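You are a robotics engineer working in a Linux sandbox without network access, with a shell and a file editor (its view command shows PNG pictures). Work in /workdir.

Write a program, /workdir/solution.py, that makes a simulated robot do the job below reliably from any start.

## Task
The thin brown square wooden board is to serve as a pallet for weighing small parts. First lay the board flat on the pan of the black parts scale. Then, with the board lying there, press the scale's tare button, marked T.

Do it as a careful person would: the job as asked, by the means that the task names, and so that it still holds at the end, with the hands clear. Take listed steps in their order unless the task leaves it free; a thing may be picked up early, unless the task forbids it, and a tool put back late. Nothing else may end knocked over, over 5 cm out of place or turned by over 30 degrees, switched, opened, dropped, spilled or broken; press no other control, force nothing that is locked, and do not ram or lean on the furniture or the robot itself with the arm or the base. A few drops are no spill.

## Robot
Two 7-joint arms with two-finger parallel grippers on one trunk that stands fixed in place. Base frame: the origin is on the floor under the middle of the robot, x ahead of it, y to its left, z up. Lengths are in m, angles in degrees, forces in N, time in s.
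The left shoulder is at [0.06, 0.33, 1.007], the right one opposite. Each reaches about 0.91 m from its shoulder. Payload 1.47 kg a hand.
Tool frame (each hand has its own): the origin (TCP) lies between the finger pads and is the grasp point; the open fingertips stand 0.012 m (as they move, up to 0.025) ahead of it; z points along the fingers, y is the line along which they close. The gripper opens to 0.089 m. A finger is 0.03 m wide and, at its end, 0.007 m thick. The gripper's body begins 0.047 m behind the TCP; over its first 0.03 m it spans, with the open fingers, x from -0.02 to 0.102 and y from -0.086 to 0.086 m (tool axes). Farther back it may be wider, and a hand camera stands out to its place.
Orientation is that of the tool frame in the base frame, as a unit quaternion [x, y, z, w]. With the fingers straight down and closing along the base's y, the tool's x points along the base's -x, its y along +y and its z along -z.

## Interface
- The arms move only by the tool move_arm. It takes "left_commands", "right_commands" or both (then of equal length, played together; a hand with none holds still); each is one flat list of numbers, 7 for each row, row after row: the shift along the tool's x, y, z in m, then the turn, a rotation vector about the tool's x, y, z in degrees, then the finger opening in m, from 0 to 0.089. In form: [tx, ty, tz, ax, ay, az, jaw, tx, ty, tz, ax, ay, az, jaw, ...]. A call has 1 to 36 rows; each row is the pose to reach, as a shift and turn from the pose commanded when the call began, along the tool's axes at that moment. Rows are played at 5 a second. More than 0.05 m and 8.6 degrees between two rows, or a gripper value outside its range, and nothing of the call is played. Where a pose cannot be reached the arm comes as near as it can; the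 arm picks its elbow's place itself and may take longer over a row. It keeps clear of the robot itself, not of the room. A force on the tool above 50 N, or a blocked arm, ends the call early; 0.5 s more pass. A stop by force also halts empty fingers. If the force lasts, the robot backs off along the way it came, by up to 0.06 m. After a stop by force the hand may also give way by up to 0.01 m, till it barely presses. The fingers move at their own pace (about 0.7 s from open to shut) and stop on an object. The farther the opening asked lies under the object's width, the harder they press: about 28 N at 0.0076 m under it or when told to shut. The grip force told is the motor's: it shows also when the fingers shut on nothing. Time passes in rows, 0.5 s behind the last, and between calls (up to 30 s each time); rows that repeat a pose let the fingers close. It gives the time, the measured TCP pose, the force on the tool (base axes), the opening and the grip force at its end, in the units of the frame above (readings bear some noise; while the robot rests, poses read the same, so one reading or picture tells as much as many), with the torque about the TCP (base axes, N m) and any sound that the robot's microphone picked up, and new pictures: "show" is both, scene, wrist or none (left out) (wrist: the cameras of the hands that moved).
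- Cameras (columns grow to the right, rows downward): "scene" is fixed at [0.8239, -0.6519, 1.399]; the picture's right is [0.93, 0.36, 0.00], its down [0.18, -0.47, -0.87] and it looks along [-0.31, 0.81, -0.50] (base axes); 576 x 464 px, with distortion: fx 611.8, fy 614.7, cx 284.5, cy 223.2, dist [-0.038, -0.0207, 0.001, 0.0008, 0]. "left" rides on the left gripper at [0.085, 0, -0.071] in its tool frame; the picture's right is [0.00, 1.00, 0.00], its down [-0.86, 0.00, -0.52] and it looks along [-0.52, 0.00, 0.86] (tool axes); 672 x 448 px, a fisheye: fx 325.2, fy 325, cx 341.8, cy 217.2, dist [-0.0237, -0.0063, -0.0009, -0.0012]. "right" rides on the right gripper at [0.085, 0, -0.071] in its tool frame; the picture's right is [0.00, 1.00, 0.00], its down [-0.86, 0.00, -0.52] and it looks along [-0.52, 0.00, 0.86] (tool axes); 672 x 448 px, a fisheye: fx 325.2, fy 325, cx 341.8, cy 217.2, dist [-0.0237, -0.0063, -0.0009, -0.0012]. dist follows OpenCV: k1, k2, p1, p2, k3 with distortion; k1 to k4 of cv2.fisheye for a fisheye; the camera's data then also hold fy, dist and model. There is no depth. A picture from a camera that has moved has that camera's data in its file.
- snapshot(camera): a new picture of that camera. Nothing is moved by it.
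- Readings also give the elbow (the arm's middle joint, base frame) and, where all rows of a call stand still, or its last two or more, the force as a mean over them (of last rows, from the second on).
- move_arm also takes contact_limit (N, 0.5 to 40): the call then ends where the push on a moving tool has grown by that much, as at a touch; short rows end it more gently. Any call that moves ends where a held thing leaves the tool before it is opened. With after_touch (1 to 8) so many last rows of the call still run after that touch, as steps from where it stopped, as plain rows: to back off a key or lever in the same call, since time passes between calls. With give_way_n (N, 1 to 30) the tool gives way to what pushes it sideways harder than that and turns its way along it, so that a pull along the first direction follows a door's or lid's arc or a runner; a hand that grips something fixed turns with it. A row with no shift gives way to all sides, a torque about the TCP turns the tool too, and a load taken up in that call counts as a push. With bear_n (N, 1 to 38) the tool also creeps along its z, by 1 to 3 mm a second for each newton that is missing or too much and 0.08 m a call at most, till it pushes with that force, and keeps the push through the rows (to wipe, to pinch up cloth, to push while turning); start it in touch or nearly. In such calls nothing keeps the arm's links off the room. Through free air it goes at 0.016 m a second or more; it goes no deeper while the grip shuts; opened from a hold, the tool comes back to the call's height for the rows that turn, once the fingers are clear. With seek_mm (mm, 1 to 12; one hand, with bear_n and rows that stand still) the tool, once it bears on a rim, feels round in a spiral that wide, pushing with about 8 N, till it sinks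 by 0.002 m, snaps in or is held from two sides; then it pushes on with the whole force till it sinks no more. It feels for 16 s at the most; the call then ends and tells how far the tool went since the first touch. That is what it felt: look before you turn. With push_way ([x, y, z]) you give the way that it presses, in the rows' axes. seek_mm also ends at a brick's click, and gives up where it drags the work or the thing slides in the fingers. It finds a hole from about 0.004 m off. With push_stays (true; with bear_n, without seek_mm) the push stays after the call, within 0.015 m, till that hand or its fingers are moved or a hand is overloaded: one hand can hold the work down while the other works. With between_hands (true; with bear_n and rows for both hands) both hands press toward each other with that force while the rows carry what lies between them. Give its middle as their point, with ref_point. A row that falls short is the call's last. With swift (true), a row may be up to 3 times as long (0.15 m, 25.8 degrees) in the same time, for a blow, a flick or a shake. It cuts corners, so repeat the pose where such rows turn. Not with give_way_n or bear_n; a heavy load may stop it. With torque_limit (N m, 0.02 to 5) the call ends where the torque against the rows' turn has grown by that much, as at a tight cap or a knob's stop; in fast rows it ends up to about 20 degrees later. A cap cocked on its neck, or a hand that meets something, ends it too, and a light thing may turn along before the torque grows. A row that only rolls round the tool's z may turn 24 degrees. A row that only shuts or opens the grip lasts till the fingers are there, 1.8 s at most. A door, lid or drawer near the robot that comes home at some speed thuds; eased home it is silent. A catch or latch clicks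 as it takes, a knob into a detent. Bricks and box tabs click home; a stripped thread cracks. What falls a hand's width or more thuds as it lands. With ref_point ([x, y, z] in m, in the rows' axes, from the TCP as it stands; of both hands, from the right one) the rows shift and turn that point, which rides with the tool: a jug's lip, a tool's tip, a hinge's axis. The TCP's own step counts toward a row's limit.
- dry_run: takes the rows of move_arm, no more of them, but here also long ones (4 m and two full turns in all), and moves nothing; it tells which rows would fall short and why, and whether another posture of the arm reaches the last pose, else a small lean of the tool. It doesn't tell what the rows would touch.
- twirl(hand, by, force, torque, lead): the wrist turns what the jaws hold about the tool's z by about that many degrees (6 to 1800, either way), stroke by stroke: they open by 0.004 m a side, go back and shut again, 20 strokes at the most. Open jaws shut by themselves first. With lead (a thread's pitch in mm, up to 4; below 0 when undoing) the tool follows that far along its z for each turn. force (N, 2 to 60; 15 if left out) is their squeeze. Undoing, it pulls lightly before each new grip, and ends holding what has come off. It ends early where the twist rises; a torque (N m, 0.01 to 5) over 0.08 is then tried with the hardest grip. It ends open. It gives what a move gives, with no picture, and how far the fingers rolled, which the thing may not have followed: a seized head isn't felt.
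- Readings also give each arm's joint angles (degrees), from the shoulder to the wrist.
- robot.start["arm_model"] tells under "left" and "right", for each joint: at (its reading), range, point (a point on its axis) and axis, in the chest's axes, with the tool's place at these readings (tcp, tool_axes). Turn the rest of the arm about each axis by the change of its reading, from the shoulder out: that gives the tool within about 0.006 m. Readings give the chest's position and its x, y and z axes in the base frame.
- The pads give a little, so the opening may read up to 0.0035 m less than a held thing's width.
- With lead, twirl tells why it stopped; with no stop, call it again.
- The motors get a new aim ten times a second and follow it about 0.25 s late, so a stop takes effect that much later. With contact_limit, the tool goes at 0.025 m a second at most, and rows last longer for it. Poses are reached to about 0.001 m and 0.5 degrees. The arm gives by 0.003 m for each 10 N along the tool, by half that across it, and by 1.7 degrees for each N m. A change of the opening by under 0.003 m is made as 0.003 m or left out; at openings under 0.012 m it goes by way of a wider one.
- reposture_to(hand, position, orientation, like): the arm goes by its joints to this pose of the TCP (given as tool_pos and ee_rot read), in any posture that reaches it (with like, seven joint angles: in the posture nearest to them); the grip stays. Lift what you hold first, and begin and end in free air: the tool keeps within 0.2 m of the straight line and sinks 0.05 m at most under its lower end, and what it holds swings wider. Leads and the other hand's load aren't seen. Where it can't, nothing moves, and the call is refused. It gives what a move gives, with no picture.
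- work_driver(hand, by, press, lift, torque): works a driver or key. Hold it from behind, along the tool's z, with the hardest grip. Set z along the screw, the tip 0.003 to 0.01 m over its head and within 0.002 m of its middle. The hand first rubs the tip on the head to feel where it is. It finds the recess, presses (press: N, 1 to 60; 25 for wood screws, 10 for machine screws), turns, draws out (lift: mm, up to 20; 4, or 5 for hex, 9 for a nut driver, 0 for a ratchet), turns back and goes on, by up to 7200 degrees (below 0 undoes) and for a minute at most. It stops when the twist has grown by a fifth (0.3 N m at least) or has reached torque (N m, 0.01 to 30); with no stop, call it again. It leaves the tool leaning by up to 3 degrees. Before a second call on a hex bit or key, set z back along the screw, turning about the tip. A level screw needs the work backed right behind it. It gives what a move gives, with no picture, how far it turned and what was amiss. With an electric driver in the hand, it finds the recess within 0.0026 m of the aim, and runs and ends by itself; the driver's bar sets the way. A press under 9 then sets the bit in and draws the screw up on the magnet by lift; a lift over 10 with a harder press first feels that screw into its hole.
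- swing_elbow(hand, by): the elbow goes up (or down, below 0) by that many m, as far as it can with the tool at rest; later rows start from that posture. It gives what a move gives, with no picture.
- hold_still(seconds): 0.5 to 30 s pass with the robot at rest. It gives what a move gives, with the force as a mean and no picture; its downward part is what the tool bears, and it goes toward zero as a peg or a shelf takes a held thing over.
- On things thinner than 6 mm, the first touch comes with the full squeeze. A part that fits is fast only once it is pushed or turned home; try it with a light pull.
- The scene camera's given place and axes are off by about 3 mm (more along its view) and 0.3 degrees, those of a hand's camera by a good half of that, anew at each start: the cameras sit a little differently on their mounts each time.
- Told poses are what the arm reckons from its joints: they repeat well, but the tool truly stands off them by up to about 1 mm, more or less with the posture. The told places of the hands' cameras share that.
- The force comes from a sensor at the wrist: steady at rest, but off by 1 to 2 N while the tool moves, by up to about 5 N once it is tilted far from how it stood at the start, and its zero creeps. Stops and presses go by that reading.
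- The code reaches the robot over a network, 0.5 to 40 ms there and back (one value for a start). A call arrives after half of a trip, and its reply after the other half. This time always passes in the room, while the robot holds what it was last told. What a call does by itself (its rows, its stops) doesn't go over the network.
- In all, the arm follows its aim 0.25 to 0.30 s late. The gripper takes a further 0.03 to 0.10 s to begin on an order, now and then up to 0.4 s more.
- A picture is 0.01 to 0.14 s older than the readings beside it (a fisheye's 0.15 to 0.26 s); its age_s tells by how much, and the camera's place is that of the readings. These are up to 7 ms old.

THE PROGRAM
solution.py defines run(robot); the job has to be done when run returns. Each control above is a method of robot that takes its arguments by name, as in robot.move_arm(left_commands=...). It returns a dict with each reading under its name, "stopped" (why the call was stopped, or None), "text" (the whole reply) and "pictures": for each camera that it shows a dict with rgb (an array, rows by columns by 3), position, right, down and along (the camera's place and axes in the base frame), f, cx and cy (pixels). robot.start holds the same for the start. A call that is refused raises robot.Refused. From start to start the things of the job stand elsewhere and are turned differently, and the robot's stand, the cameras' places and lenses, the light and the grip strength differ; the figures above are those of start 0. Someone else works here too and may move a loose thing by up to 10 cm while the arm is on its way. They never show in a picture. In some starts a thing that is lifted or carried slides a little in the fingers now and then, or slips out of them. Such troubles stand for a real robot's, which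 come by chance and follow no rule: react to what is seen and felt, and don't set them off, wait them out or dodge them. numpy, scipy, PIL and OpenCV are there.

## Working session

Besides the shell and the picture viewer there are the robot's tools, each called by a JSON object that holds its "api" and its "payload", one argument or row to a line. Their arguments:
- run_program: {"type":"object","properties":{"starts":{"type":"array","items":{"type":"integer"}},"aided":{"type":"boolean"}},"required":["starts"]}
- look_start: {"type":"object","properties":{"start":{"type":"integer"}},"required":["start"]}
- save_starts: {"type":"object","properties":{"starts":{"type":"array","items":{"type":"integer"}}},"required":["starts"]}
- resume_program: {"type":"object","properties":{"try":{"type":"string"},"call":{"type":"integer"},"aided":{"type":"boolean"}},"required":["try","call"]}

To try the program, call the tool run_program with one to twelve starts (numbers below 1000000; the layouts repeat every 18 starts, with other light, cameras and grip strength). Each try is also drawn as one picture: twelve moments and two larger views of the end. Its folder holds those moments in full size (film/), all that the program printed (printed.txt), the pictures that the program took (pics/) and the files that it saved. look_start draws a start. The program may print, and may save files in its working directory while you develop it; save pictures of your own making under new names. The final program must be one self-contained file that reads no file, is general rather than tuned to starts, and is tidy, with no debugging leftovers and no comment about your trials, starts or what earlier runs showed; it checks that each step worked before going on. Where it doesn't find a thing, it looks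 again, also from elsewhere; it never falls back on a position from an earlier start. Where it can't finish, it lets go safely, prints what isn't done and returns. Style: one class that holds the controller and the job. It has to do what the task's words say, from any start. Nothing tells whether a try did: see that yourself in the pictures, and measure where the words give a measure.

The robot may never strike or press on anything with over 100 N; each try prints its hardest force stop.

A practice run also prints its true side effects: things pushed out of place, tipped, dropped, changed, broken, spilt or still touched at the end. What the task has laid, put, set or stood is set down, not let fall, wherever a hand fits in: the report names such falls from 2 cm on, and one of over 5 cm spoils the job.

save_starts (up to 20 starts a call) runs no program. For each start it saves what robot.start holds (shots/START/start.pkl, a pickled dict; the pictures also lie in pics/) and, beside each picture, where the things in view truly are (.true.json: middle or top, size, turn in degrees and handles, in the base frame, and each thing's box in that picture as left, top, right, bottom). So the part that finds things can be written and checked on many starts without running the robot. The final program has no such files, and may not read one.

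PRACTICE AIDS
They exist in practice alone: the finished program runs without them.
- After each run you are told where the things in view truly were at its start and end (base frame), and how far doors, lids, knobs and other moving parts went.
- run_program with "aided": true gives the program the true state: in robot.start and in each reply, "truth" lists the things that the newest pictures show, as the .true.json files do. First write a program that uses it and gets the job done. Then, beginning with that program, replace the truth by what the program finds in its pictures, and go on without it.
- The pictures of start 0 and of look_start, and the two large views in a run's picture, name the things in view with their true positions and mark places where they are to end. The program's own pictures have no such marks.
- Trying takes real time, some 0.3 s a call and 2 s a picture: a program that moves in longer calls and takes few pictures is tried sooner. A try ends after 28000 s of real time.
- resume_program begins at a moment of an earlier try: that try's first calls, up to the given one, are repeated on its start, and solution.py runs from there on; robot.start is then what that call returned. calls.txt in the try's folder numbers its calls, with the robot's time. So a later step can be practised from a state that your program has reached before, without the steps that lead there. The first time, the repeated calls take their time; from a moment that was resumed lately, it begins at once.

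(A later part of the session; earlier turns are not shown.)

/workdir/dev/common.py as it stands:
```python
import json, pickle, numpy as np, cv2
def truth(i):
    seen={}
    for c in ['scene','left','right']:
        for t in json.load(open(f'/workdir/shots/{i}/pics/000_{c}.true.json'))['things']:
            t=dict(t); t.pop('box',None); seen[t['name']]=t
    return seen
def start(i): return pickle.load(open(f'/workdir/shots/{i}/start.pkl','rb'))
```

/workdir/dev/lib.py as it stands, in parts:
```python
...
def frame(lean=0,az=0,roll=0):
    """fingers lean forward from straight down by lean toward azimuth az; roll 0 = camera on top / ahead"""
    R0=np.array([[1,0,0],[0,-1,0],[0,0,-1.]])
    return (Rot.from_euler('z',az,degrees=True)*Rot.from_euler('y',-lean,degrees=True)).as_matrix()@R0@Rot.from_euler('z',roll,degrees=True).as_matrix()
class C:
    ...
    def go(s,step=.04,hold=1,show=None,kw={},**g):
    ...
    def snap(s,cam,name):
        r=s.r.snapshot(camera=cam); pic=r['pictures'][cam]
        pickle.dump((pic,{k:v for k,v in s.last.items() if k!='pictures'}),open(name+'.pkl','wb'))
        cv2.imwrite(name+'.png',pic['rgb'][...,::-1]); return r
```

View /workdir/dev/t.png

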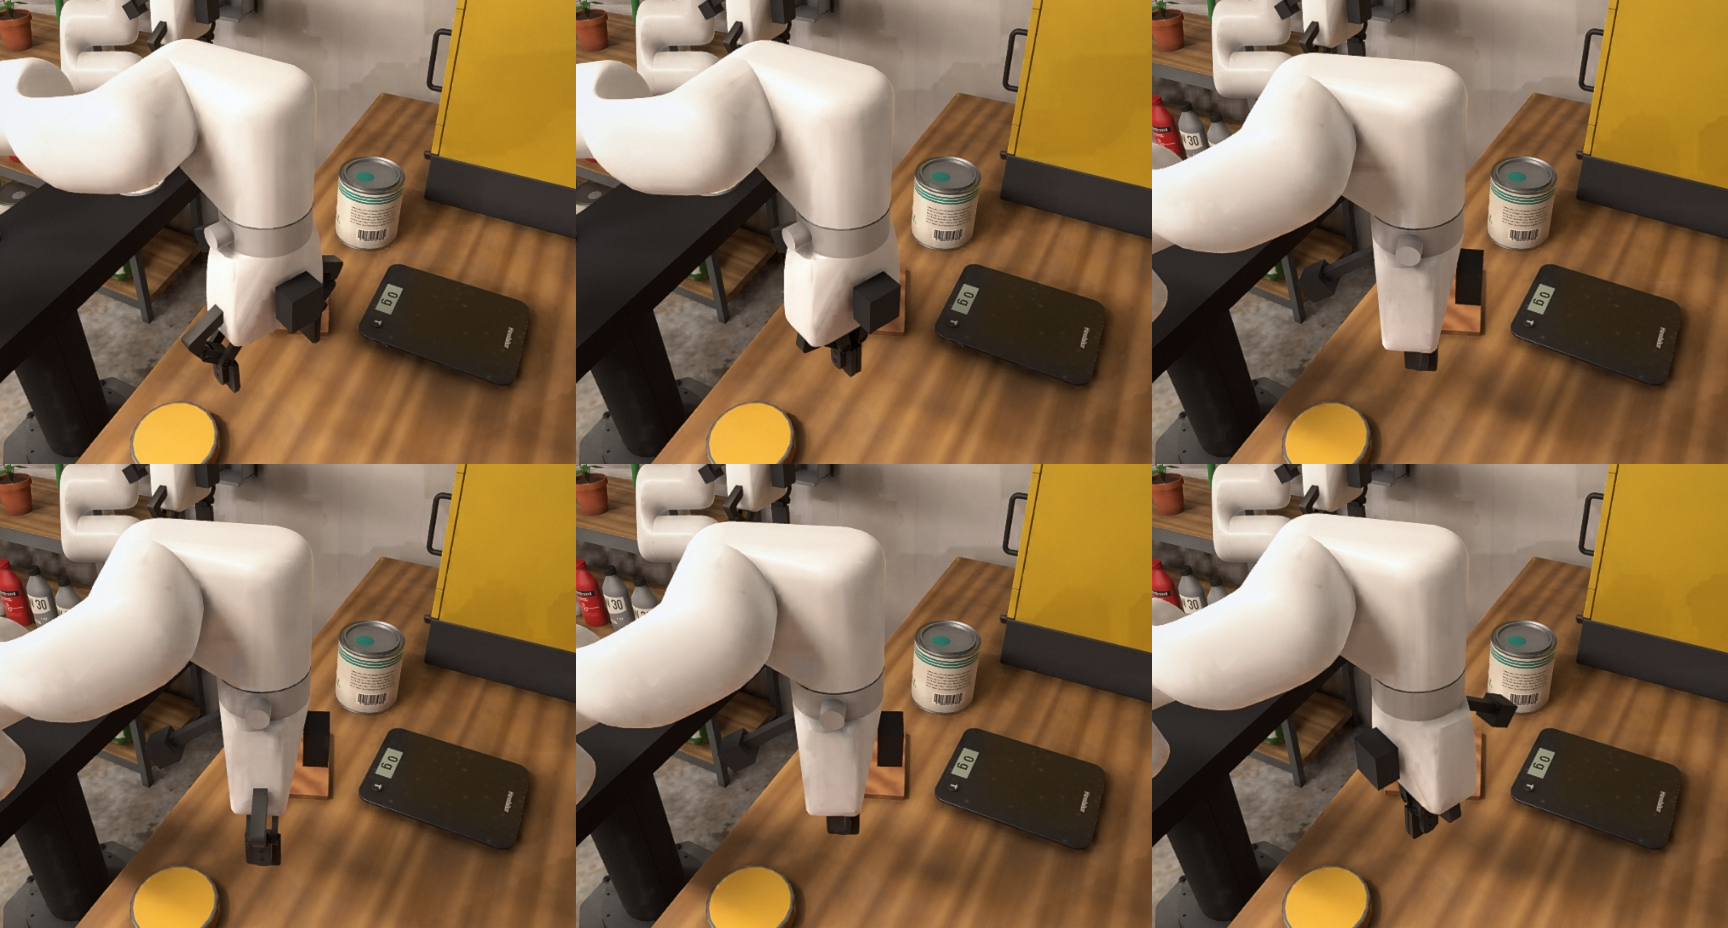

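View /workdir/dev/t2.png

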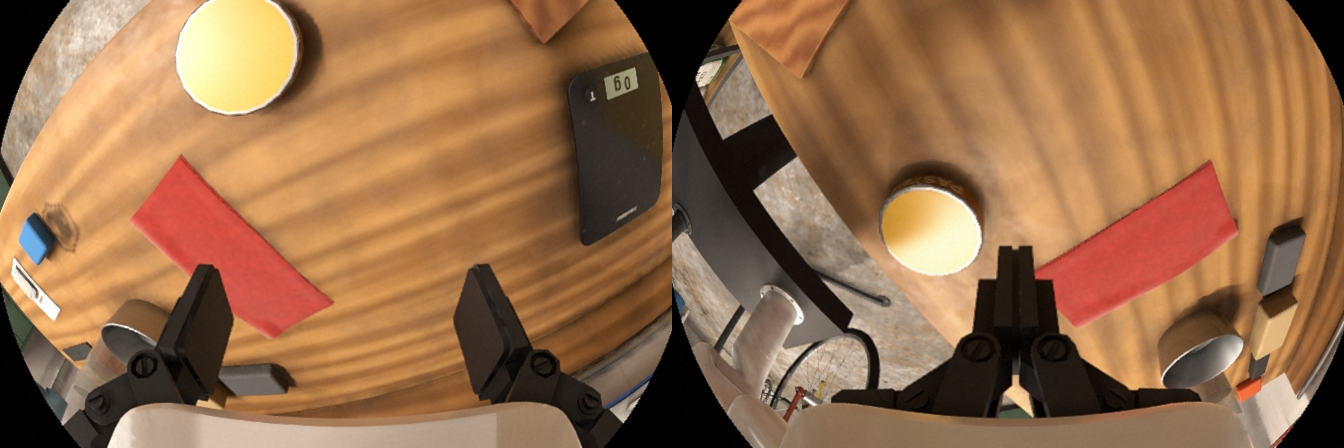

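```bash
cd /workdir/dev; cat >> common.py <<'E'
from scipy.spatial.transform import Rotation as Rot
def project(pic,P):
    d=np.asarray(P,float)-pic['position']; x=d@pic['right']; y=d@pic['down']; z=d@pic['along']; k=pic['dist']
    if pic['model']=='fisheye':
        r=np.hypot(x,y)+1e-12; t=np.arctan2(r,z); td=t*(1+k[0]*t**2+k[1]*t**4+k[2]*t**6+k[3]*t**8); u=x/r*td; v=y/r*td
    else:
        a=x/z;b=y/z;r2=a*a+b*b; g=1+k[0]*r2+k[1]*r2**2+k[4]*r2**3
        u=a*g+2*k[2]*a*b+k[3]*(r2+2*a*a); v=b*g+k[2]*(r2+2*b*b)+2*k[3]*a*b
    return np.stack([pic['cx']+pic['f']*u,pic['cy']+pic['fy']*v],-1)
def warp(pic,P):
    uv=project(pic,P).astype(np.float32); return cv2.remap(pic['rgb'],uv[...,0],uv[...,1],cv2.INTER_CUBIC)
E
python3 -c "
from common import *
def view(name,plane,off,rng,zr,s,gain=1):
    pic,rd=pickle.load(open('../runs/003_start7/'+name+'.pkl','rb'))
    p=np.array(rd['right_tool_pos']);R=Rot.from_quat(rd['right_ee_rot']).as_matrix()
    a,z=np.meshgrid(np.arange(-rng,rng,1/s),np.arange(zr[0],zr[1],1/s))
    L=np.stack([a*0+off,a,z],-1) if plane=='x' else np.stack([a,a*0+off,z],-1)
    im=warp(pic,L/1000@R.T+p); im=(255*(im/255.)**gain).astype(np.uint8)
    for v in range(-200,200,10 if s>4 else 20):
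        X=int((v+rng)*s); Y=int((v-zr[0])*s)
        cv2.line(im,(X,0),(X,2000),(0,160,0),1); cv2.line(im,(0,Y),(2000,Y),(0,160,0),1)
        cv2.putText(im,str(v),(X,12),0,.4,(0,0,255)); cv2.putText(im,str(v),(0,Y),0,.4,(0,0,255))
    return im
a=np.hstack([view('w5','x',15,70,(-60,40),6,.45),view('w0','x',15,70,(-60,40),6,.45)])
b=np.hstack([view('g2','y',0,140,(-200,40),3,.7),view('g2','y',-25,140,(-200,40),3,.7)])
cv2.imwrite('t.png',np.vstack([a,b])[...,::-1])
"
```

```text
(no output)
```

View /workdir/dev/t.png

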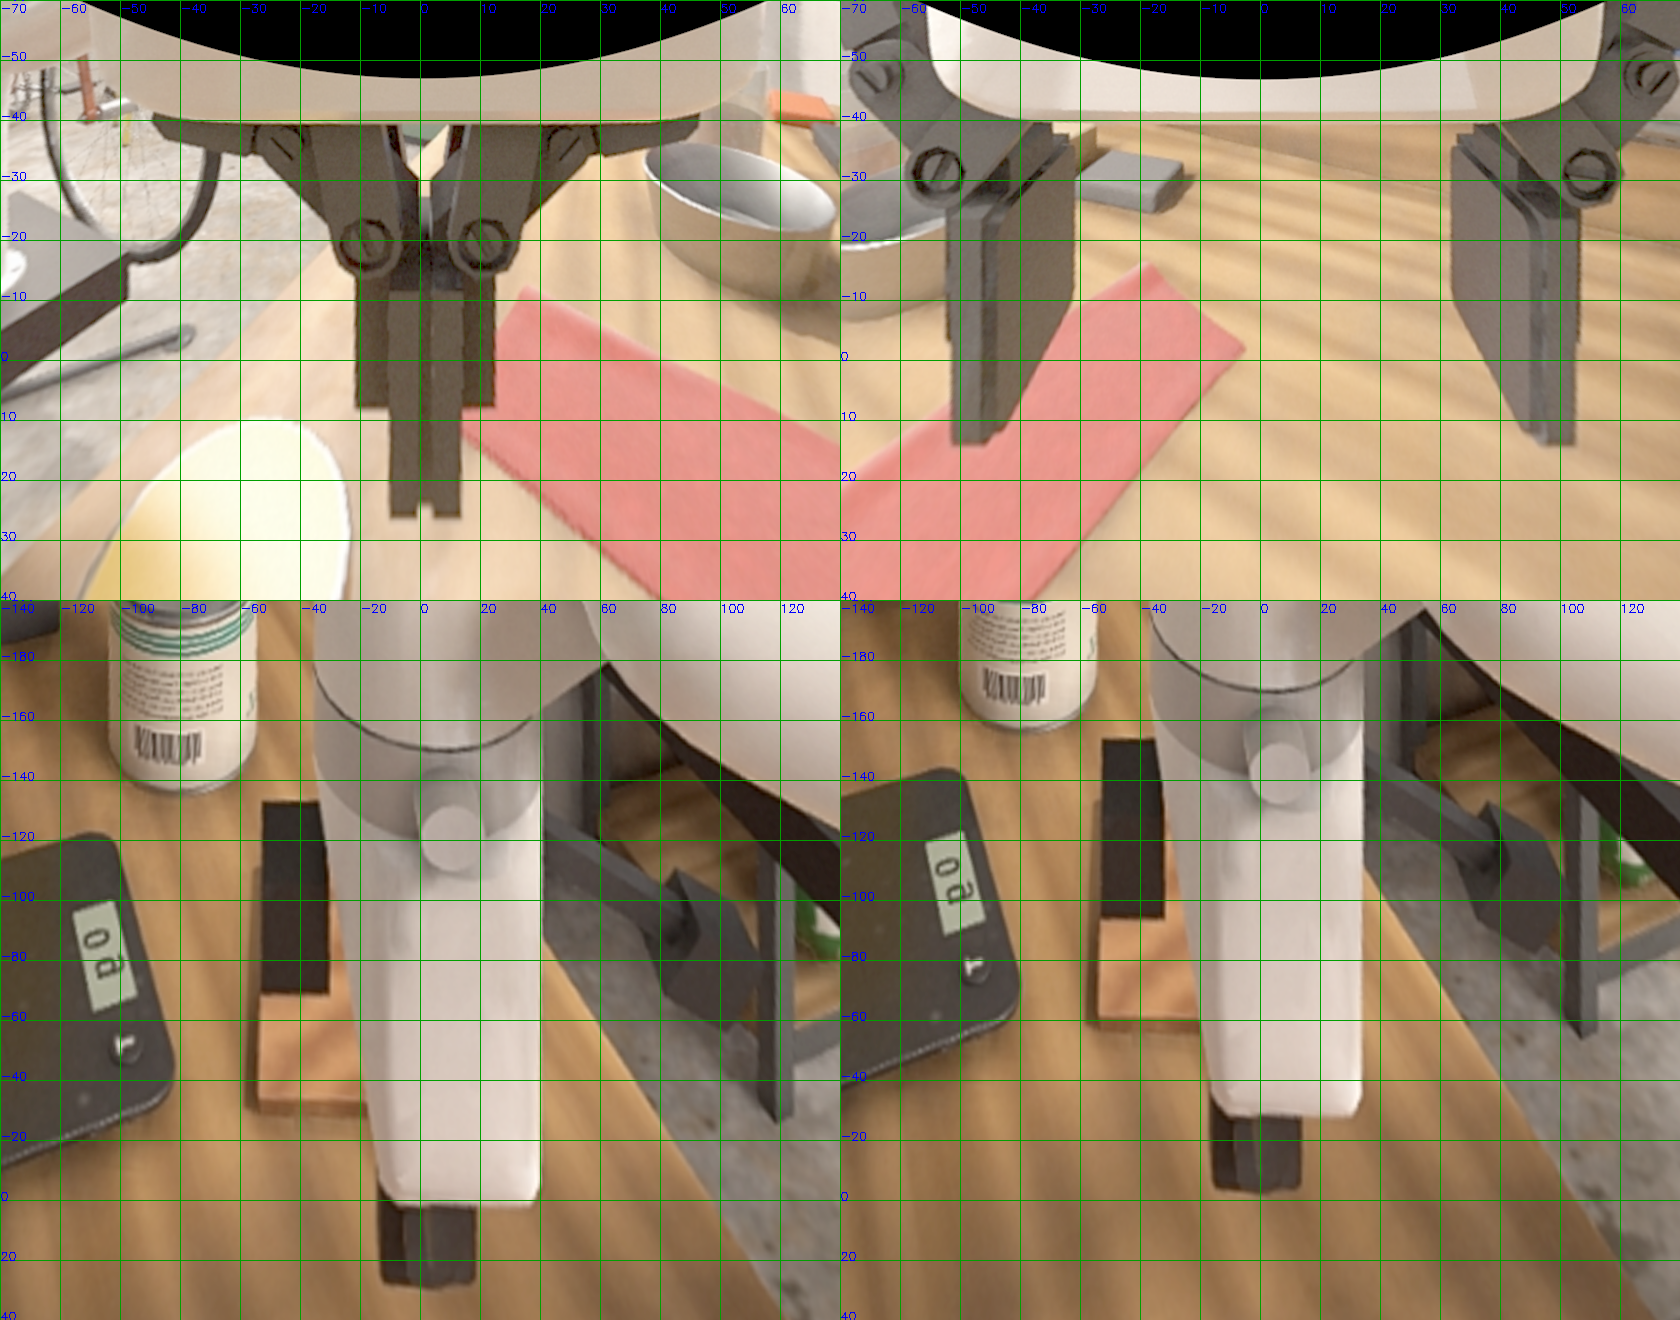

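```bash
cd /workdir; cat > dev/e2.py <<'E'
def tr(c,name='birdhouse roof'):
    r=c.r.snapshot(camera='scene')
    for t in r['truth']:
        if t['name']==name: print('TRUTH',{k:v for k,v in t.items() if k!='box'}); return t
def run(robot):
    c=C(robot)
    print(robot.start['truth'])
    T={t['name']:t for t in robot.start['truth']}
    b=np.array(T['birdhouse roof']['centre']); yaw=(T['birdhouse roof']['yaw']+45)%90-45
    pan=np.array(T['parts scale pan']['top'])
    lean={'left':35,'right':50}; sg={'left':1,'right':-1}
    def pose(h,ctr,yaw,gap,z):
        R=frame(lean[h],yaw); side=np.array([-np.sin(np.radians(yaw)),np.cos(np.radians(yaw)),0])
        corner=np.array([ctr[0],ctr[1],z])+side*sg[h]*(.07+.006+gap)
        return corner-R@np.array([-.016,0,.025]),R
    # roll the cameras to the front
    for h in sg:
        p,R=c.pose(h)
        p=np.array([.42,sg[h]*.2,1.1])
        c.go(**{h:(p,frame(0,180-sg[h]*90*1),0)})
    c.go(**{h:(np.array([.45,sg[h]*.2,1.1]),frame(20,0)) for h in sg})
    c.go(show='both',**{h:pose(h,b,yaw,.012,.95) for h in sg})
    c.go(**{h:pose(h,b,yaw,.012,.872) for h in sg})
    for h in sg:
        c.go(kw=dict(contact_limit=3),step=.004,**{h:pose(h,b,yaw,.012,.85)})
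        p,R=c.pose(h); print('corner',p+R@np.array([-.016,0,.025]))
        c.go(**{h:pose(h,b,yaw,.012,.862)})
    c.go(show='both',**{h:pose(h,b,yaw,.003,.862) for h in sg})
    tr(c)
    r=robot.move_arm(left_commands=[0]*7*8,right_commands=[0]*7*8,between_hands=True,bear_n=10,show='both'); c.last=r
    print(r['text']); tr(c)
    def carry(d,n):
        a={}
        for h in sg:
            p,R=c.pose(h); a[h+'_commands']=[float(x) for k in list(range(1,n+1))+[n] for x in list(R.T@np.array(d)*k/n)+[0,0,0,0]]
        c.last=robot.move_arm(**a,between_hands=True,bear_n=10,show='both'); print(c.last['text']); tr(c)
    carry([0,0,.035],6)
    carry([pan[0]-b[0],pan[1]-b[1],0],25)
    carry([0,0,-.017],8)
E
sed -i 's/c.go(\*\*{h:(p,frame(0,180-sg\[h\]\*90\*1),0)})/c.go(**{h:(p,frame(0,90),0)})/' dev/e2.py
python3 - <<'E'
import sys; sys.path.insert(0,'/workdir/dev')
from common import *; from kin import *; from lib import frame
st=start(0)
for h in('left','right'):
    a=Arm(st,h); q=a.at.copy(); q[6]+=90; print(a.fk(q)[1].round(2))
print(frame(0,90).round(2))
E
cat dev/lib.py dev/e2.py > solution.py
```

```text
[[-0. -1.  0.]
 [-1.  0. -0.]
 [ 0. -0. -1.]]
[[ 0.  1. -0.]
 [ 1. -0. -0.]
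 [-0. -0. -1.]]
[[ 0.  1.  0.]
 [ 1. -0.  0.]
 [ 0.  0. -1.]]
```

```bash
cd /workdir; sed -i 's/frame(0,90),0/frame(0,-sg[h]*90),0/' dev/e2.py; cat dev/lib.py dev/e2.py > solution.py
```

```text
(no output)
```

{"api": "run_program", "payload": {
  "starts": [4],
  "aided": true
}}

```text
start 4: the program ran to its end; ended at 31 s after 19 calls; force stops 0; side effects: birdhouse roof is still touched; picture: runs/004_start4/film.png
truly, at the start (base frame, m): birdhouse roof middle [0.542, 0.035, 0.865], turned 1.0 degrees; parts scale pan top [0.848, 0.08, 0.878], turned -90.0 degrees; parts scale tare button middle [0.744, 0.025, 0.879], slid to -0.0 (shut 0.0, open 0.002); enamel can middle [0.65, 0.24, 0.921], turned -90.0 degrees; wax tin middle [0.59, -0.26, 0.873], turned -90.0 degrees; paint mixer timer middle [0.704, 0.46, 0.91], turned to 0.0 degrees (shut 0.0, open 270.0); paint mixer door middle [0.721, 0.526, 1.121], turned to 0.0 degrees (shut 0.0, open 105.0)
truly, at the end (base frame, m): birdhouse roof middle [0.851, 0.081, 0.885], turned 2.0 degrees; parts scale pan top [0.848, 0.08, 0.878], turned -90.0 degrees; parts scale middle [0.83, 0.08, 0.869], turned -90.0 degrees; enamel can middle [0.65, 0.24, 0.921], turned -90.0 degrees; 16 mm bearing drawer middle [1.07, 0.079, 1.083], slid to 0.0 (shut 0.0, open 0.115); wax tin middle [0.59, -0.26, 0.873], turned -90.0 degrees; shop rag middle [0.77, -0.399, 0.861], its own corners [[0.638, -0.365, 0.861], [0.64, -0.367, 0.863], [0.875, -0.32, 0.863], [0.874, -0.318, 0.861]], 52% lying open; paint mixer door middle [0.721, 0.526, 1.121], turned to 0.0 degrees (shut 0.0, open 105.0)
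truly, parts that move: parts scale tare button slides from 0 (shut) to 2 (open) mm: -0 at the start, -0 to -0 on the way, -0 at the end; paint mixer timer turns from 0 (shut) to 270 (open) degrees: 0 at the start, 0 to 0 on the way, 0 at the end; paint mixer door turns from 0 (shut) to 105 (open) degrees: 0 at the start, 0 to 0 on the way, 0 at the end; 16 mm bearing drawer slides from 0 (shut) to 115 (open) mm: 0 at the start, 0 to 0 on the way, 0 at the end
.07]
right_opening: 0.0
right_finger_force: 18.7
right_joint angles: [-14.2, 9.0, 52.0, 129.5, -91.7, 32.8, 111.8]
right_elbow: [0.146, -0.309, 1.2911]
left joints allow a turn about the tool's z of: [240.0, -100.0]
right joints allow a turn about the tool's z of: [60.0, -280.0]
chest position: [-0.0001, 0.0, 1.007]
chest axes: [[1.0, 0.0, 0.0], [0.0, 1.0, 0.0], [0.0, 0.0, 1.0]]
TRUTH {'name': 'birdhouse roof', 'centre': [0.544, 0.035, 0.898], 'size': [0.14, 0.14, 0.011], 'yaw': 2.0, 'tilt': 1, 'foot_top_z': [0.892, 0.905]}
clock: 28.9
left_tool_pos: [0.8475, 0.1563, 0.9262]
left_ee_rot: [0.954, 0.013, 0.3, -0.01]
left_contact_force: [0.4, 10.1, -0.5]
left_torque: [0.22, 0.09, 0.03]
left_opening: 0.0
left_finger_force: 22.2
left_joint angles: [13.0, 51.4, 1.9, 60.9, -18.8, 35.3, 27.5]
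left_elbow: [0.315, 0.2703, 1.1491]
right_tool_pos: [0.8445, 0.0054, 0.9273]
right_ee_rot: [0.906, 0.005, 0.423, 0.005]
right_contact_force: [0.4, -10.2, -1.5]
right_torque: [-0.22, -0.11, -0.05]
right_opening: 0.0
right_finger_force: 18.2
right_joint angles: [10.2, 67.5, 41.4, 46.1, -84.2, 43.8, 63.3]
right_elbow: [0.3349, -0.245, 1.0831]
left joints allow a turn about the tool's z of: [220.0, -170.0]
right joints allow a turn about the tool's z of: [110.0, -240.0]
chest position: [-0.0001, 0.0, 1.007]
chest axes: [[1.0, 0.0, 0.0], [0.0, 1.0, 0.0], [0.0, 0.0, 1.0]]
TRUTH {'name': 'birdhouse roof', 'centre': [0.851, 0.081, 0.902], 'size': [0.14, 0.14, 0.011], 'yaw': 2.0, 'tilt': 1, 'foot_top_z': [0.895, 0.909]}
clock: 31.4
left_tool_pos: [0.8473, 0.1565, 0.9092]
left_ee_rot: [0.954, 0.012, 0.3, -0.01]
left_contact_force: [0.5, 10.1, 0.2]
left_torque: [0.18, 0.08, 0.02]
left_opening: 0.0
left_finger_force: 22.5
left_joint angles: [13.1, 52.2, 1.4, 62.2, -19.2, 33.1, 28.2]
left_elbow: [0.317, 0.269, 1.1449]
right_tool_pos: [0.8445, 0.0055, 0.91]
right_ee_rot: [0.906, 0.006, 0.423, 0.005]
right_contact_force: [0.2, -10.1, -0.9]
right_torque: [-0.21, -0.05, -0.04]
right_opening: 0.0
right_finger_force: 18.7
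right_joint angles: [10.3, 68.6, 40.3, 46.4, -85.0, 42.5, 64.8]
right_elbow: [0.3371, -0.2449, 1.077]
left joints allow a turn about the tool's z of: [220.0, -170.0]
right joints allow a turn about the tool's z of: [110.0, -240.0]
chest position: [-0.0001, 0.0, 1.007]
chest axes: [[1.0, 0.0, 0.0], [0.0, 1.0, 0.0], [0.0, 0.0, 1.0]]
TRUTH {'name': 'birdhouse roof', 'centre': [0.851, 0.081, 0.885], 'size': [0.14, 0.14, 0.011], 'yaw': 2.0, 'tilt': 1, 'foot_top_z': [0.878, 0.891]}
```

```bash
cd /workdir/runs/004_start4; grep -v -E "^(chest|left_elbow|right_elbow|.*joints allow|.*finger_force|.*opening)" printed.txt | cut -c1-260 | head -60; cat calls.txt | cut -c1-150; ls pics | grep png
```

```text
[{'name': 'birdhouse roof', 'centre': [0.542, 0.035, 0.865], 'size': [0.14, 0.14, 0.011], 'yaw': 1.0, 'tilt': 0, 'foot_top_z': [0.86, 0.871]}, {'name': 'parts scale pan', 'top': [0.848, 0.08, 0.878], 'size': [0.146, 0.14], 'yaw': -90.0}, {'name': 'parts scale 
left err [-0.5  0.1  0.4] 0.36 F [0.1, -0.2, -0.1] T [0.03, 0.03, 0.01] q [64.8, -23.8, -35.1, 113.4, -13.5, 86.3, -56.9] None
right err [-0.4 -0.2 -0.2] 0.26 F [-0.6, -0.1, -0.6] T [0.02, -0.09, 0.01] q [29.5, -18.6, -7.9, 113.8, -2.4, 84.5, -67.8] None
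left err [ 0.2  0.  -0.5] 0.32 F [0.1, 0.0, -0.1] T [0.0, 0.01, 0.01] q [42.3, -28.9, -15.6, 127.1, -18.2, 64.1, 32.9] None
right err [-0.2  0.6  0.3] 0.35 F [0.3, -0.1, -0.5] T [0.01, 0.01, 0.01] q [11.1, -28.2, 8.8, 127.6, -3.1, 61.6, 20.6] None
left err [ 0.2 -0.6 -0.8] 0.12 F [0.5, 0.0, 0.3] T [0.01, 0.08, 0.01] q [35.7, -6.8, -9.7, 134.0, -39.0, 26.0, 58.1] None
right err [ 0.3  0.1 -0.1] 0.27 F [0.2, -0.3, -0.9] T [0.03, -0.1, 0.03] q [-18.3, -3.9, 51.1, 131.8, -75.0, 22.4, 98.1] None
left err [0.1 0.6 0.4] 0.19 F [0.1, 0.5, 0.5] T [-0.06, 0.06, -0.03] q [32.5, 2.1, -9.7, 136.4, -56.0, 15.7, 74.9] None
right err [-0.2  0.5  0.7] 0.25 F [0.2, -0.4, -0.7] T [0.03, -0.08, 0.05] q [-15.4, 10.8, 51.4, 131.5, -99.7, 32.0, 118.2] None
left err [0.6 0.2 8.4] 0.19 F [0.0, 0.0, 0.8] T [0.02, 0.06, 0.02] q [32.4, 4.1, -10.1, 136.1, -60.1, 14.4, 79.0] stopped in row 6 (left hand): the force on the tool changed by as much as was asked; the commanded pose now lies on the row's line, as far along a
corner [0.54098796 0.1232059  0.85844214]
left err [-0.3  0.3 -0.2] 0.56 F [0.6, 0.0, 0.3] T [0.0, 0.1, 0.01] q [32.7, 3.6, -9.9, 136.0, -60.3, 15.6, 79.7] None
right err [0.4 0.2 8.7] 0.25 F [0.2, 0.2, -0.6] T [-0.02, -0.08, -0.01] q [-14.4, 13.4, 50.8, 131.4, -103.0, 33.8, 120.7] stopped in row 6 (right hand): the force on the tool changed by as much as was asked; the commanded pose now lies on the row's line, as fa
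corner [ 0.54399179 -0.05274306  0.85868196]
right err [-0.5 -0.6 -0.1] 0.4 F [0.2, -0.2, -0.8] T [0.0, -0.08, 0.02] q [-14.5, 12.7, 50.9, 131.5, -101.7, 33.7, 120.2] None
left err [ 0.2  0.  -0.1] 0.19 F [-0.1, 0.5, 0.0] T [-0.06, 0.02, -0.04] q [33.0, 4.3, -9.3, 135.3, -58.7, 15.5, 78.7] None
right err [ 0.2  0.2 -0. ] 0.16 F [0.2, -0.3, -0.9] T [0.02, -0.1, 0.04] q [-13.4, 14.0, 51.1, 130.4, -101.4, 34.9, 119.6] None
TRUTH {'name': 'birdhouse roof', 'centre': [0.542, 0.035, 0.865], 'size': [0.14, 0.14, 0.011], 'yaw': 1.0, 'tilt': 0, 'foot_top_z': [0.86, 0.871]}
clock: 21.1
left_tool_pos: [0.5409, 0.1111, 0.8914]
left_ee_rot: [0.954, 0.012, 0.3, -0.009]
left_contact_force: [0.1, 9.9, 2.2]
left_mean force: [-0.07, 8.1, 1.83]
left_torque: [0.14, 0.02, 0.01]
left_joint angles: [33.5, 4.8, -8.9, 134.4, -58.2, 17.0, 79.2]
right_tool_pos: [0.5368, -0.0403, 0.89]
right_ee_rot: [0.907, 0.005, 0.422, 0.004]
right_contact_force: [-0.6, -10.0, 0.0]
right_mean force: [-0.26, -7.8, -0.22]
right_torque: [-0.23, -0.1, -0.07]
right_joint angles: [-12.2, 15.1, 51.0, 129.5, -100.1, 36.9, 118.4]
TRUTH {'name': 'birdhouse roof', 'centre': [0.544, 0.035, 0.865], 'size': [0.14, 0.14, 0.011], 'yaw': 1.0, 'tilt': 0, 'foot_top_z': [0.86, 0.871]}
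clock: 23.1
left_tool_pos: [0.5406, 0.1106, 0.9237]
left_ee_rot: [0.954, 0.012, 0.298, -0.01]
left_contact_force: [0.2, 10.2, -0.9]
left_torque: [0.23, -0.02, 0.04]
left_joint angles: [33.5, 0.6, -7.5, 134.3, -49.5, 20.9, 70.5]
right_tool_pos: [0.5369, -0.0407, 0.9235]
right_ee_rot: [0.907, 0.006, 0.421, 0.004]
right_contact_force: [0.5, -10.1, -1.7]
right_torque: [-0.24, -0.08, -0.07]
right_joint angles: [-14.2, 9.0, 52.0, 129.5, -91.7, 32.8, 111.8]
TRUTH {'name': 'birdhouse roof', 'centre': [0.544, 0.035, 0.898], 'size': [0.14, 0.14, 0.011], 'yaw': 2.0, 'tilt': 1, 'foot_top_z': [0.892, 0.905]}
clock: 28.9
left_tool_pos: [0.8475, 0.1563, 0.9262]
left_ee_rot: [0.954, 0.013, 0.3, -0.01]
left_contact_force: [0.4, 10.1, -0.5]
left_torque: [0.22, 0.09, 0.03]
left_joint angles: [13.0, 51.4, 1.9, 60.9, -18.8, 35.3, 27.5]
right_tool_pos: [0.8445, 0.0054, 0.9273]
right_ee_rot: [0.906, 0.005, 0.423, 0.005]
right_contact_force: [0.4, -10.2, -1.5]
right_torque: [-0.22, -0.11, -0.05]
right_joint angles: [10.2, 67.5, 41.4, 46.1, -84.2, 43.8, 63.3]
TRUTH {'name': 'birdhouse roof', 'centre': [0.851, 0.081, 0.902], 'size': [0.14, 0.14, 0.011], 'yaw': 2.0, 'tilt': 1, 'foot_top_z': [0.895, 0.909]}
clock: 31.4
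left_tool_pos: [0.8473, 0.1565, 0.9092]
left_ee_rot: [0.954, 0.012, 0.3, -0.01]
left_contact_force: [0.5, 10.1, 0.2]
1 3.2 s move_arm
2 6.3 s move_arm
3 9.5 s move_arm
4 11.4 s move_arm
5 12.7 s move_arm
6 14.4 s move_arm
7 15.4 s move_arm
8 17.1 s move_arm
9 18.0 s move_arm
10 18.9 s move_arm
11 19.0 s snapshot
12 21.1 s move_arm
13 21.2 s snapshot
14 23.1 s move_arm
15 23.2 s snapshot
16 28.9 s move_arm
17 29.0 s snapshot
18 31.4 s move_arm
19 31.4 s snapshot
000_left.png
000_right.png
000_scene.png
005_left.png
005_right.png
005_scene.png
012_left.png
012_right.png
012_scene.png
013_scene.png
014_left.png
014_right.png
014_scene.png
015_scene.png
016_left.png
016_right.png
016_scene.png
017_scene.png
018_left.png
018_right.png
018_scene.png
019_scene.png
020_left.png
020_right.png
020_scene.png
021_scene.png
```

View /workdir/runs/004_start4/film.png

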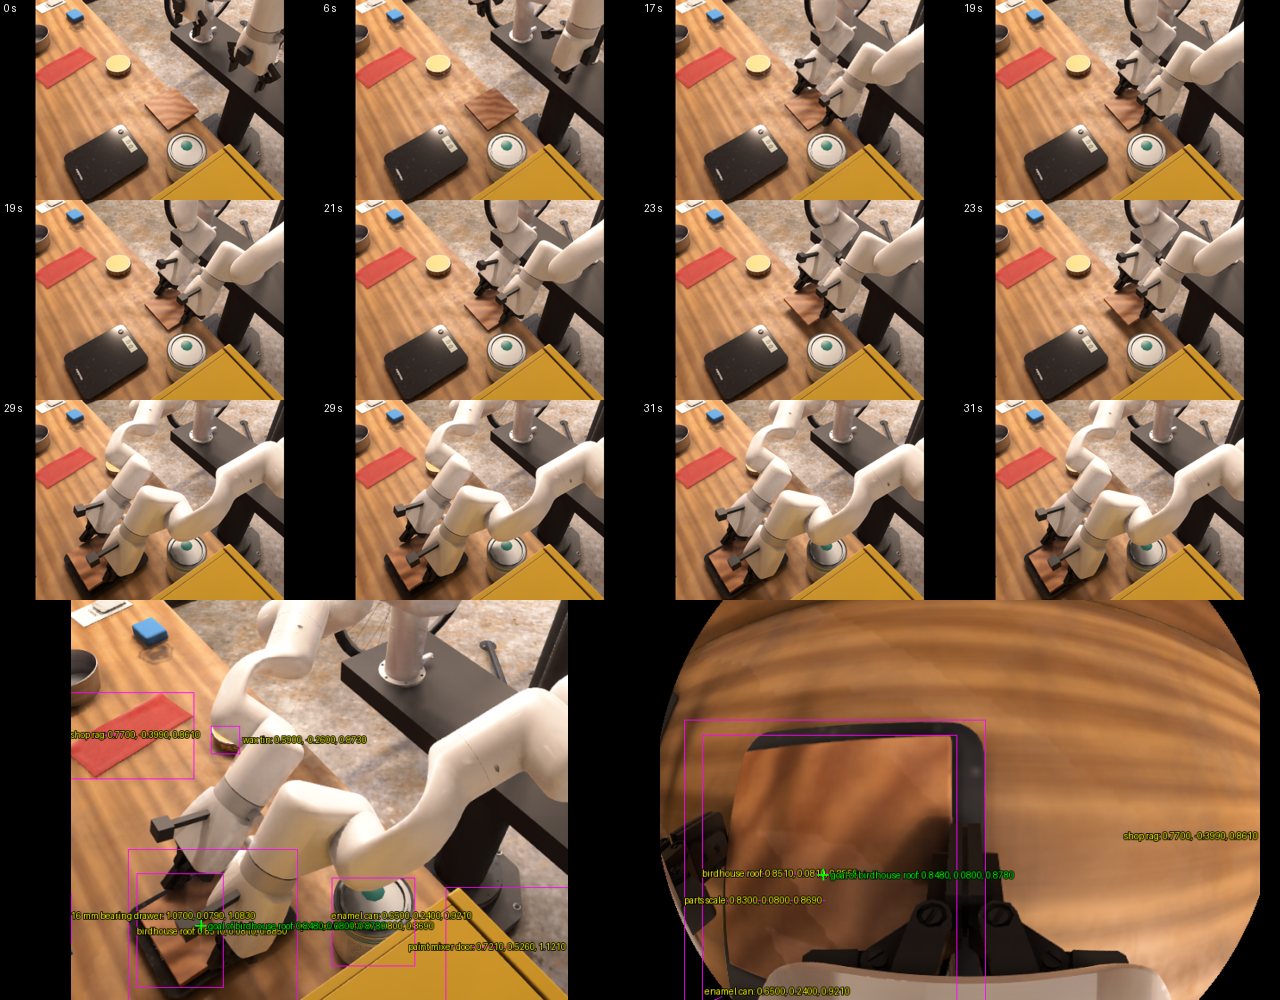

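```bash
cd /workdir/dev; cat > f1.py <<'E'
from common import *
rows=[]
for i in (0,4,9,13,16,5):
    st=start(i); T=truth(i); s=np.array(T['parts scale pan']['top'])
    X,Y=np.meshgrid(np.arange(s[0]+.13,s[0]-.43,-.002),np.arange(s[1]+.25,s[1]-.43,-.002),indexing='ij')
    P=np.stack([X,Y,X*0+.871],-1); r=[]
    for c in('scene','left' if i!=0 else 'right'):
        im=warp(st['pictures'][c],P); L=np.log(cv2.GaussianBlur(im.astype(np.float32),(0,0),1)+4)
        a=L[...,0]-L[...,1]; b=L[...,1]-L[...,2]
        f=np.degrees(np.arctan2(b,a))
        m=np.median(f)
        r+=[im,cv2.applyColorMap(np.clip(128+(m-f)*8,0,255).astype(np.uint8),cv2.COLORMAP_TURBO)[...,::-1],cv2.applyColorMap(np.clip(np.hypot(a,b)*200,0,255).astype(np.uint8),cv2.COLORMAP_TURBO)[...,::-1]]
    rows.append(np.hstack(r))
cv2.imwrite('t.png',np.vstack(rows)[...,::-1])
E
python3 f1.py
```

```text
(no output)
```

View /workdir/dev/t.png

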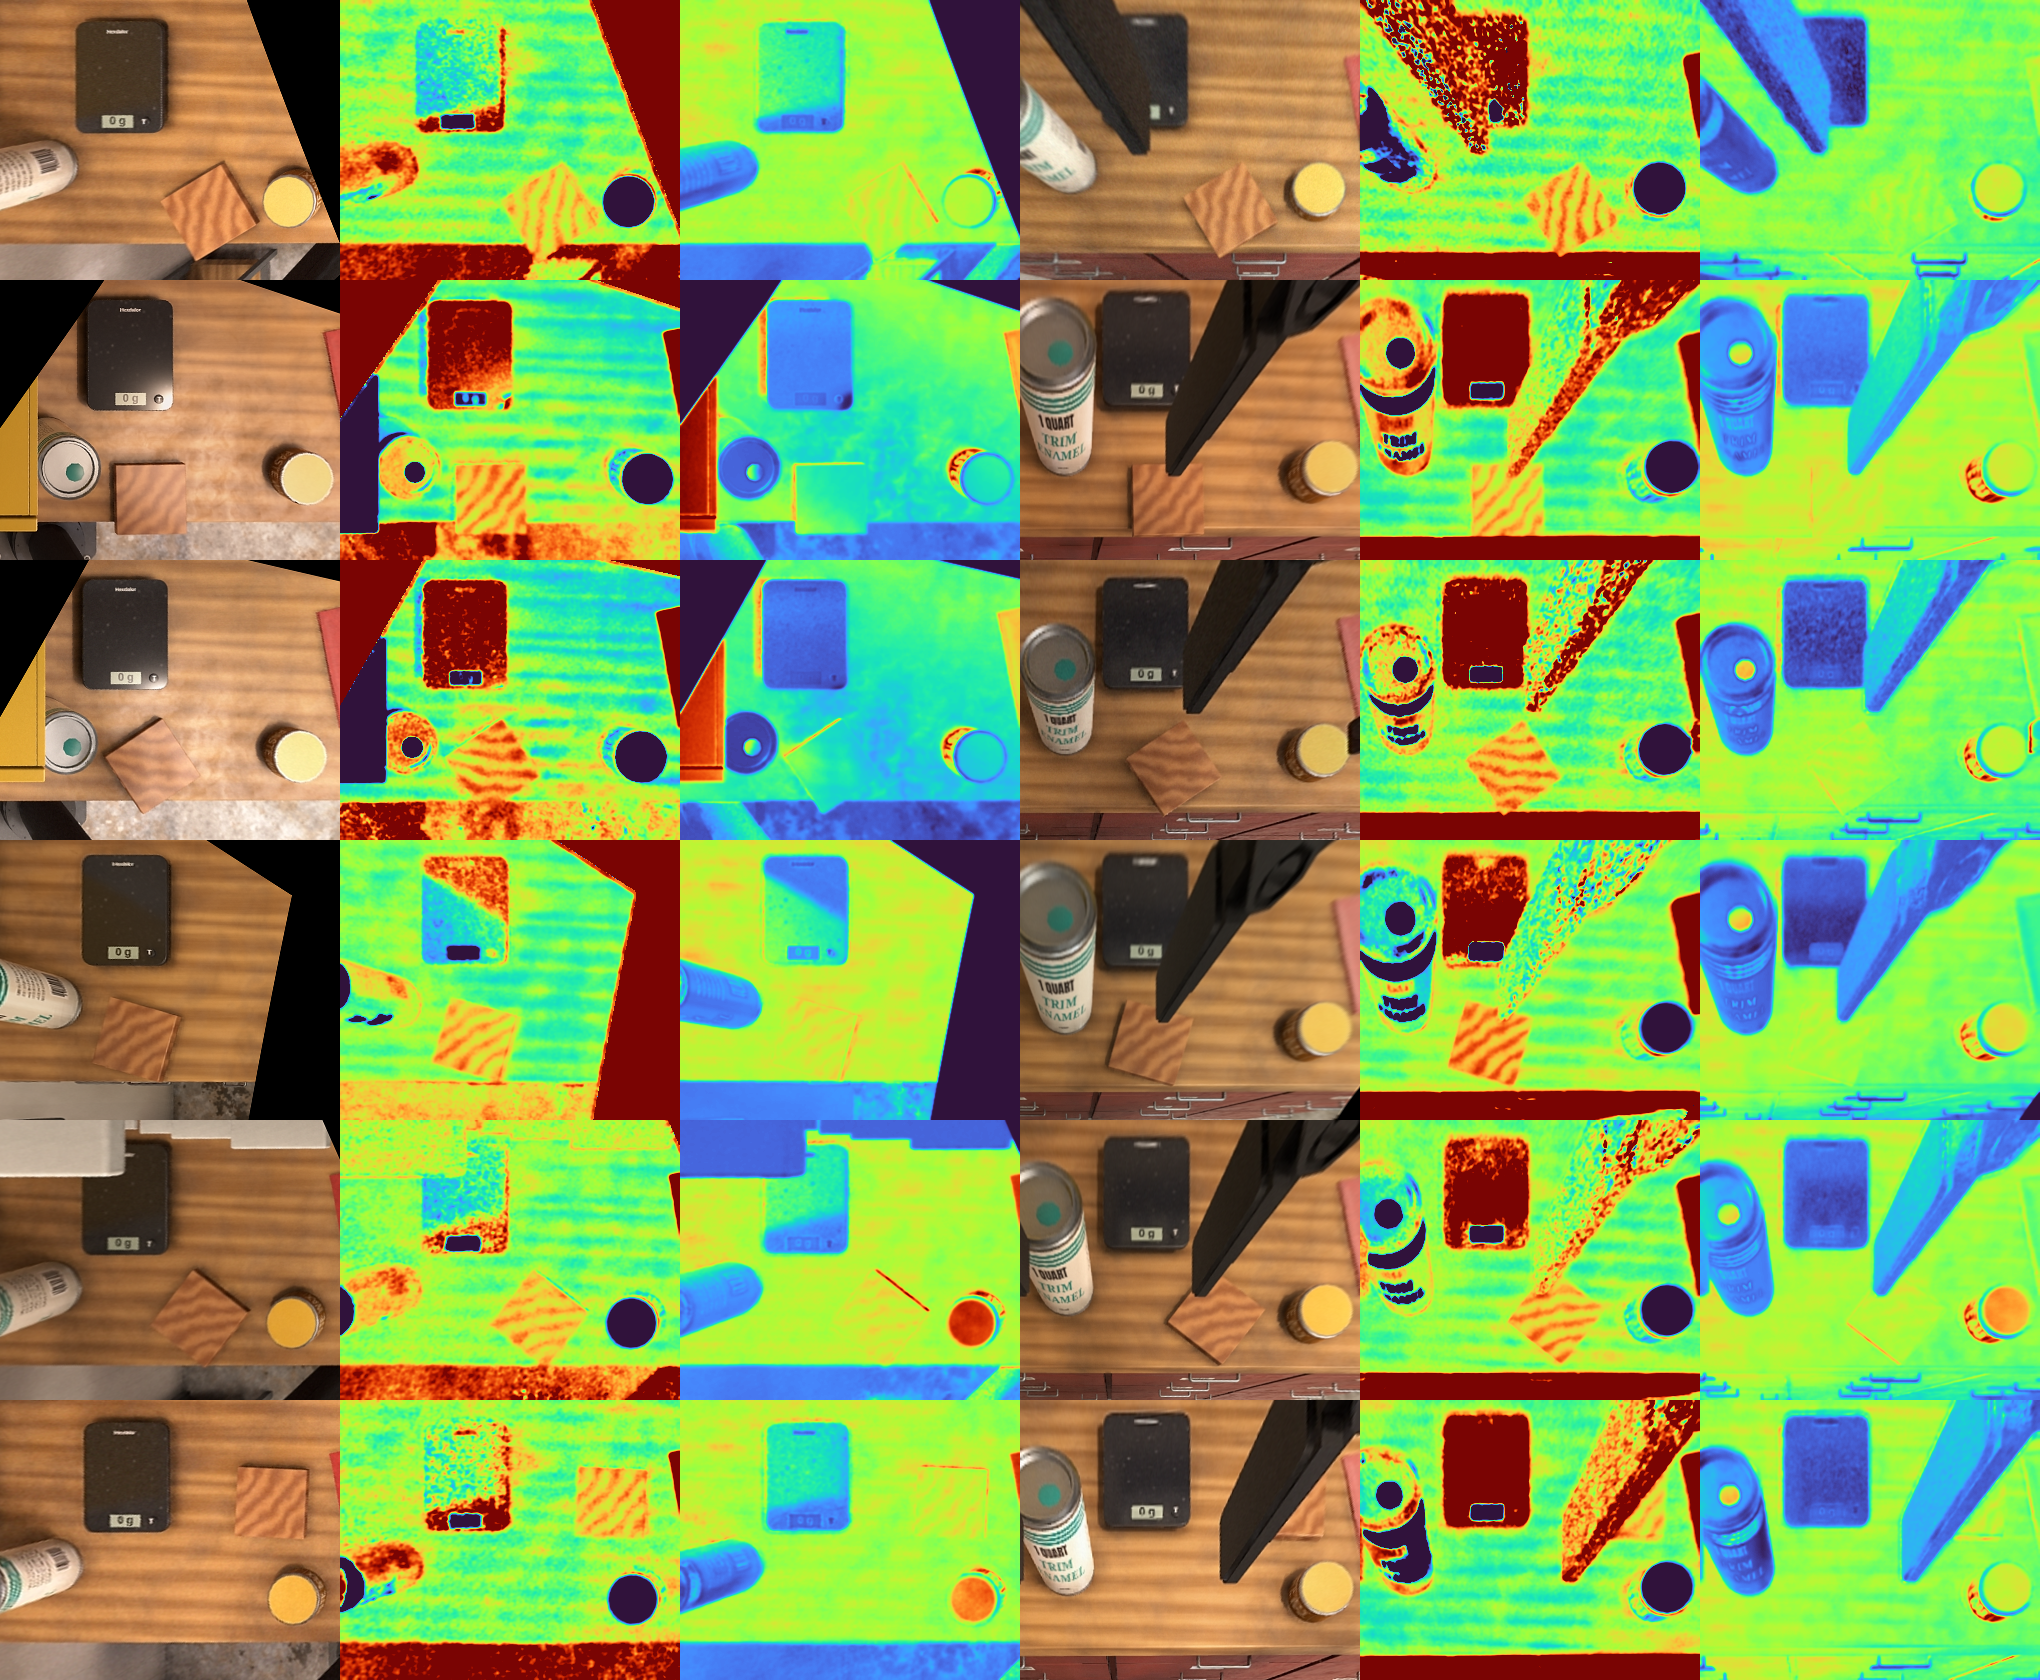

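```bash
cd /workdir; cat > dev/e3.py <<'E'
def tr(c,name='birdhouse roof'):
    r=c.r.snapshot(camera='scene')
    for t in r['truth']:
        if t['name']==name: print('TRUTH',{k:v for k,v in t.items() if k!='box'}); return t
def run(robot):
    c=C(robot); sg={'left':1,'right':-1}
    a={h+'_commands':[float(x) for k in (1,2,3,4,5) for x in list(c.pose(h)[1].T@np.array([0,0,-.001*k]))+[0,0,0,0]] for h in sg}
    try:
        c.last=robot.move_arm(**a,between_hands=True,bear_n=10,contact_limit=2); print(c.last['text'])
    except robot.Refused as e: print('REF',e)
    c.jaw={'left':0,'right':0}
    c.go(step=.004,**{h:(c.pose(h)[0]+[0,sg[h]*.012,0.001],c.pose(h)[1]) for h in sg}); tr(c)
    c.go(**{h:(c.pose(h)[0]+[-.03,0,0.1],c.pose(h)[1]) for h in sg})
    c.go(left=(np.array([.5,.25,1.13]),frame(25,0)),right=(np.array([.70,-.04,1.0]),frame(35,0)))
    c.snap('right','a'); c.snap('scene','s0'); c.snap('left','l0')
    R=frame(35,0); B=np.array([.744,.025,.881]); tip=R@np.array([-.016,0,.025])
    c.go(right=(B+[0,0,.02]-tip,R)); c.snap('right','b')
    for z in (.004,.002,.001,0,-.001,-.002,-.003,-.004,-.005):
        r=c.go(right=(B+[0,0,z]-tip,R),hold=2,show='wrist')
        print(z,(c.pose('right')[0]+tip).round(4),[t['now'] for t in r['truth'] if 'tare' in t['name']],[l for l in r['text'].split('\n') if 'sound' in l or 'heard' in l])
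    c.go(right=(B+[0,0,.02]-tip,R)); print(c.last['text'])
    c.go(right=(np.array([.70,-.04,1.0]),frame(35,0)))
    c.snap('right','c'); c.snap('scene','s1')
E
cat dev/lib.py dev/e3.py > solution.py
```

```text
(no output)
```

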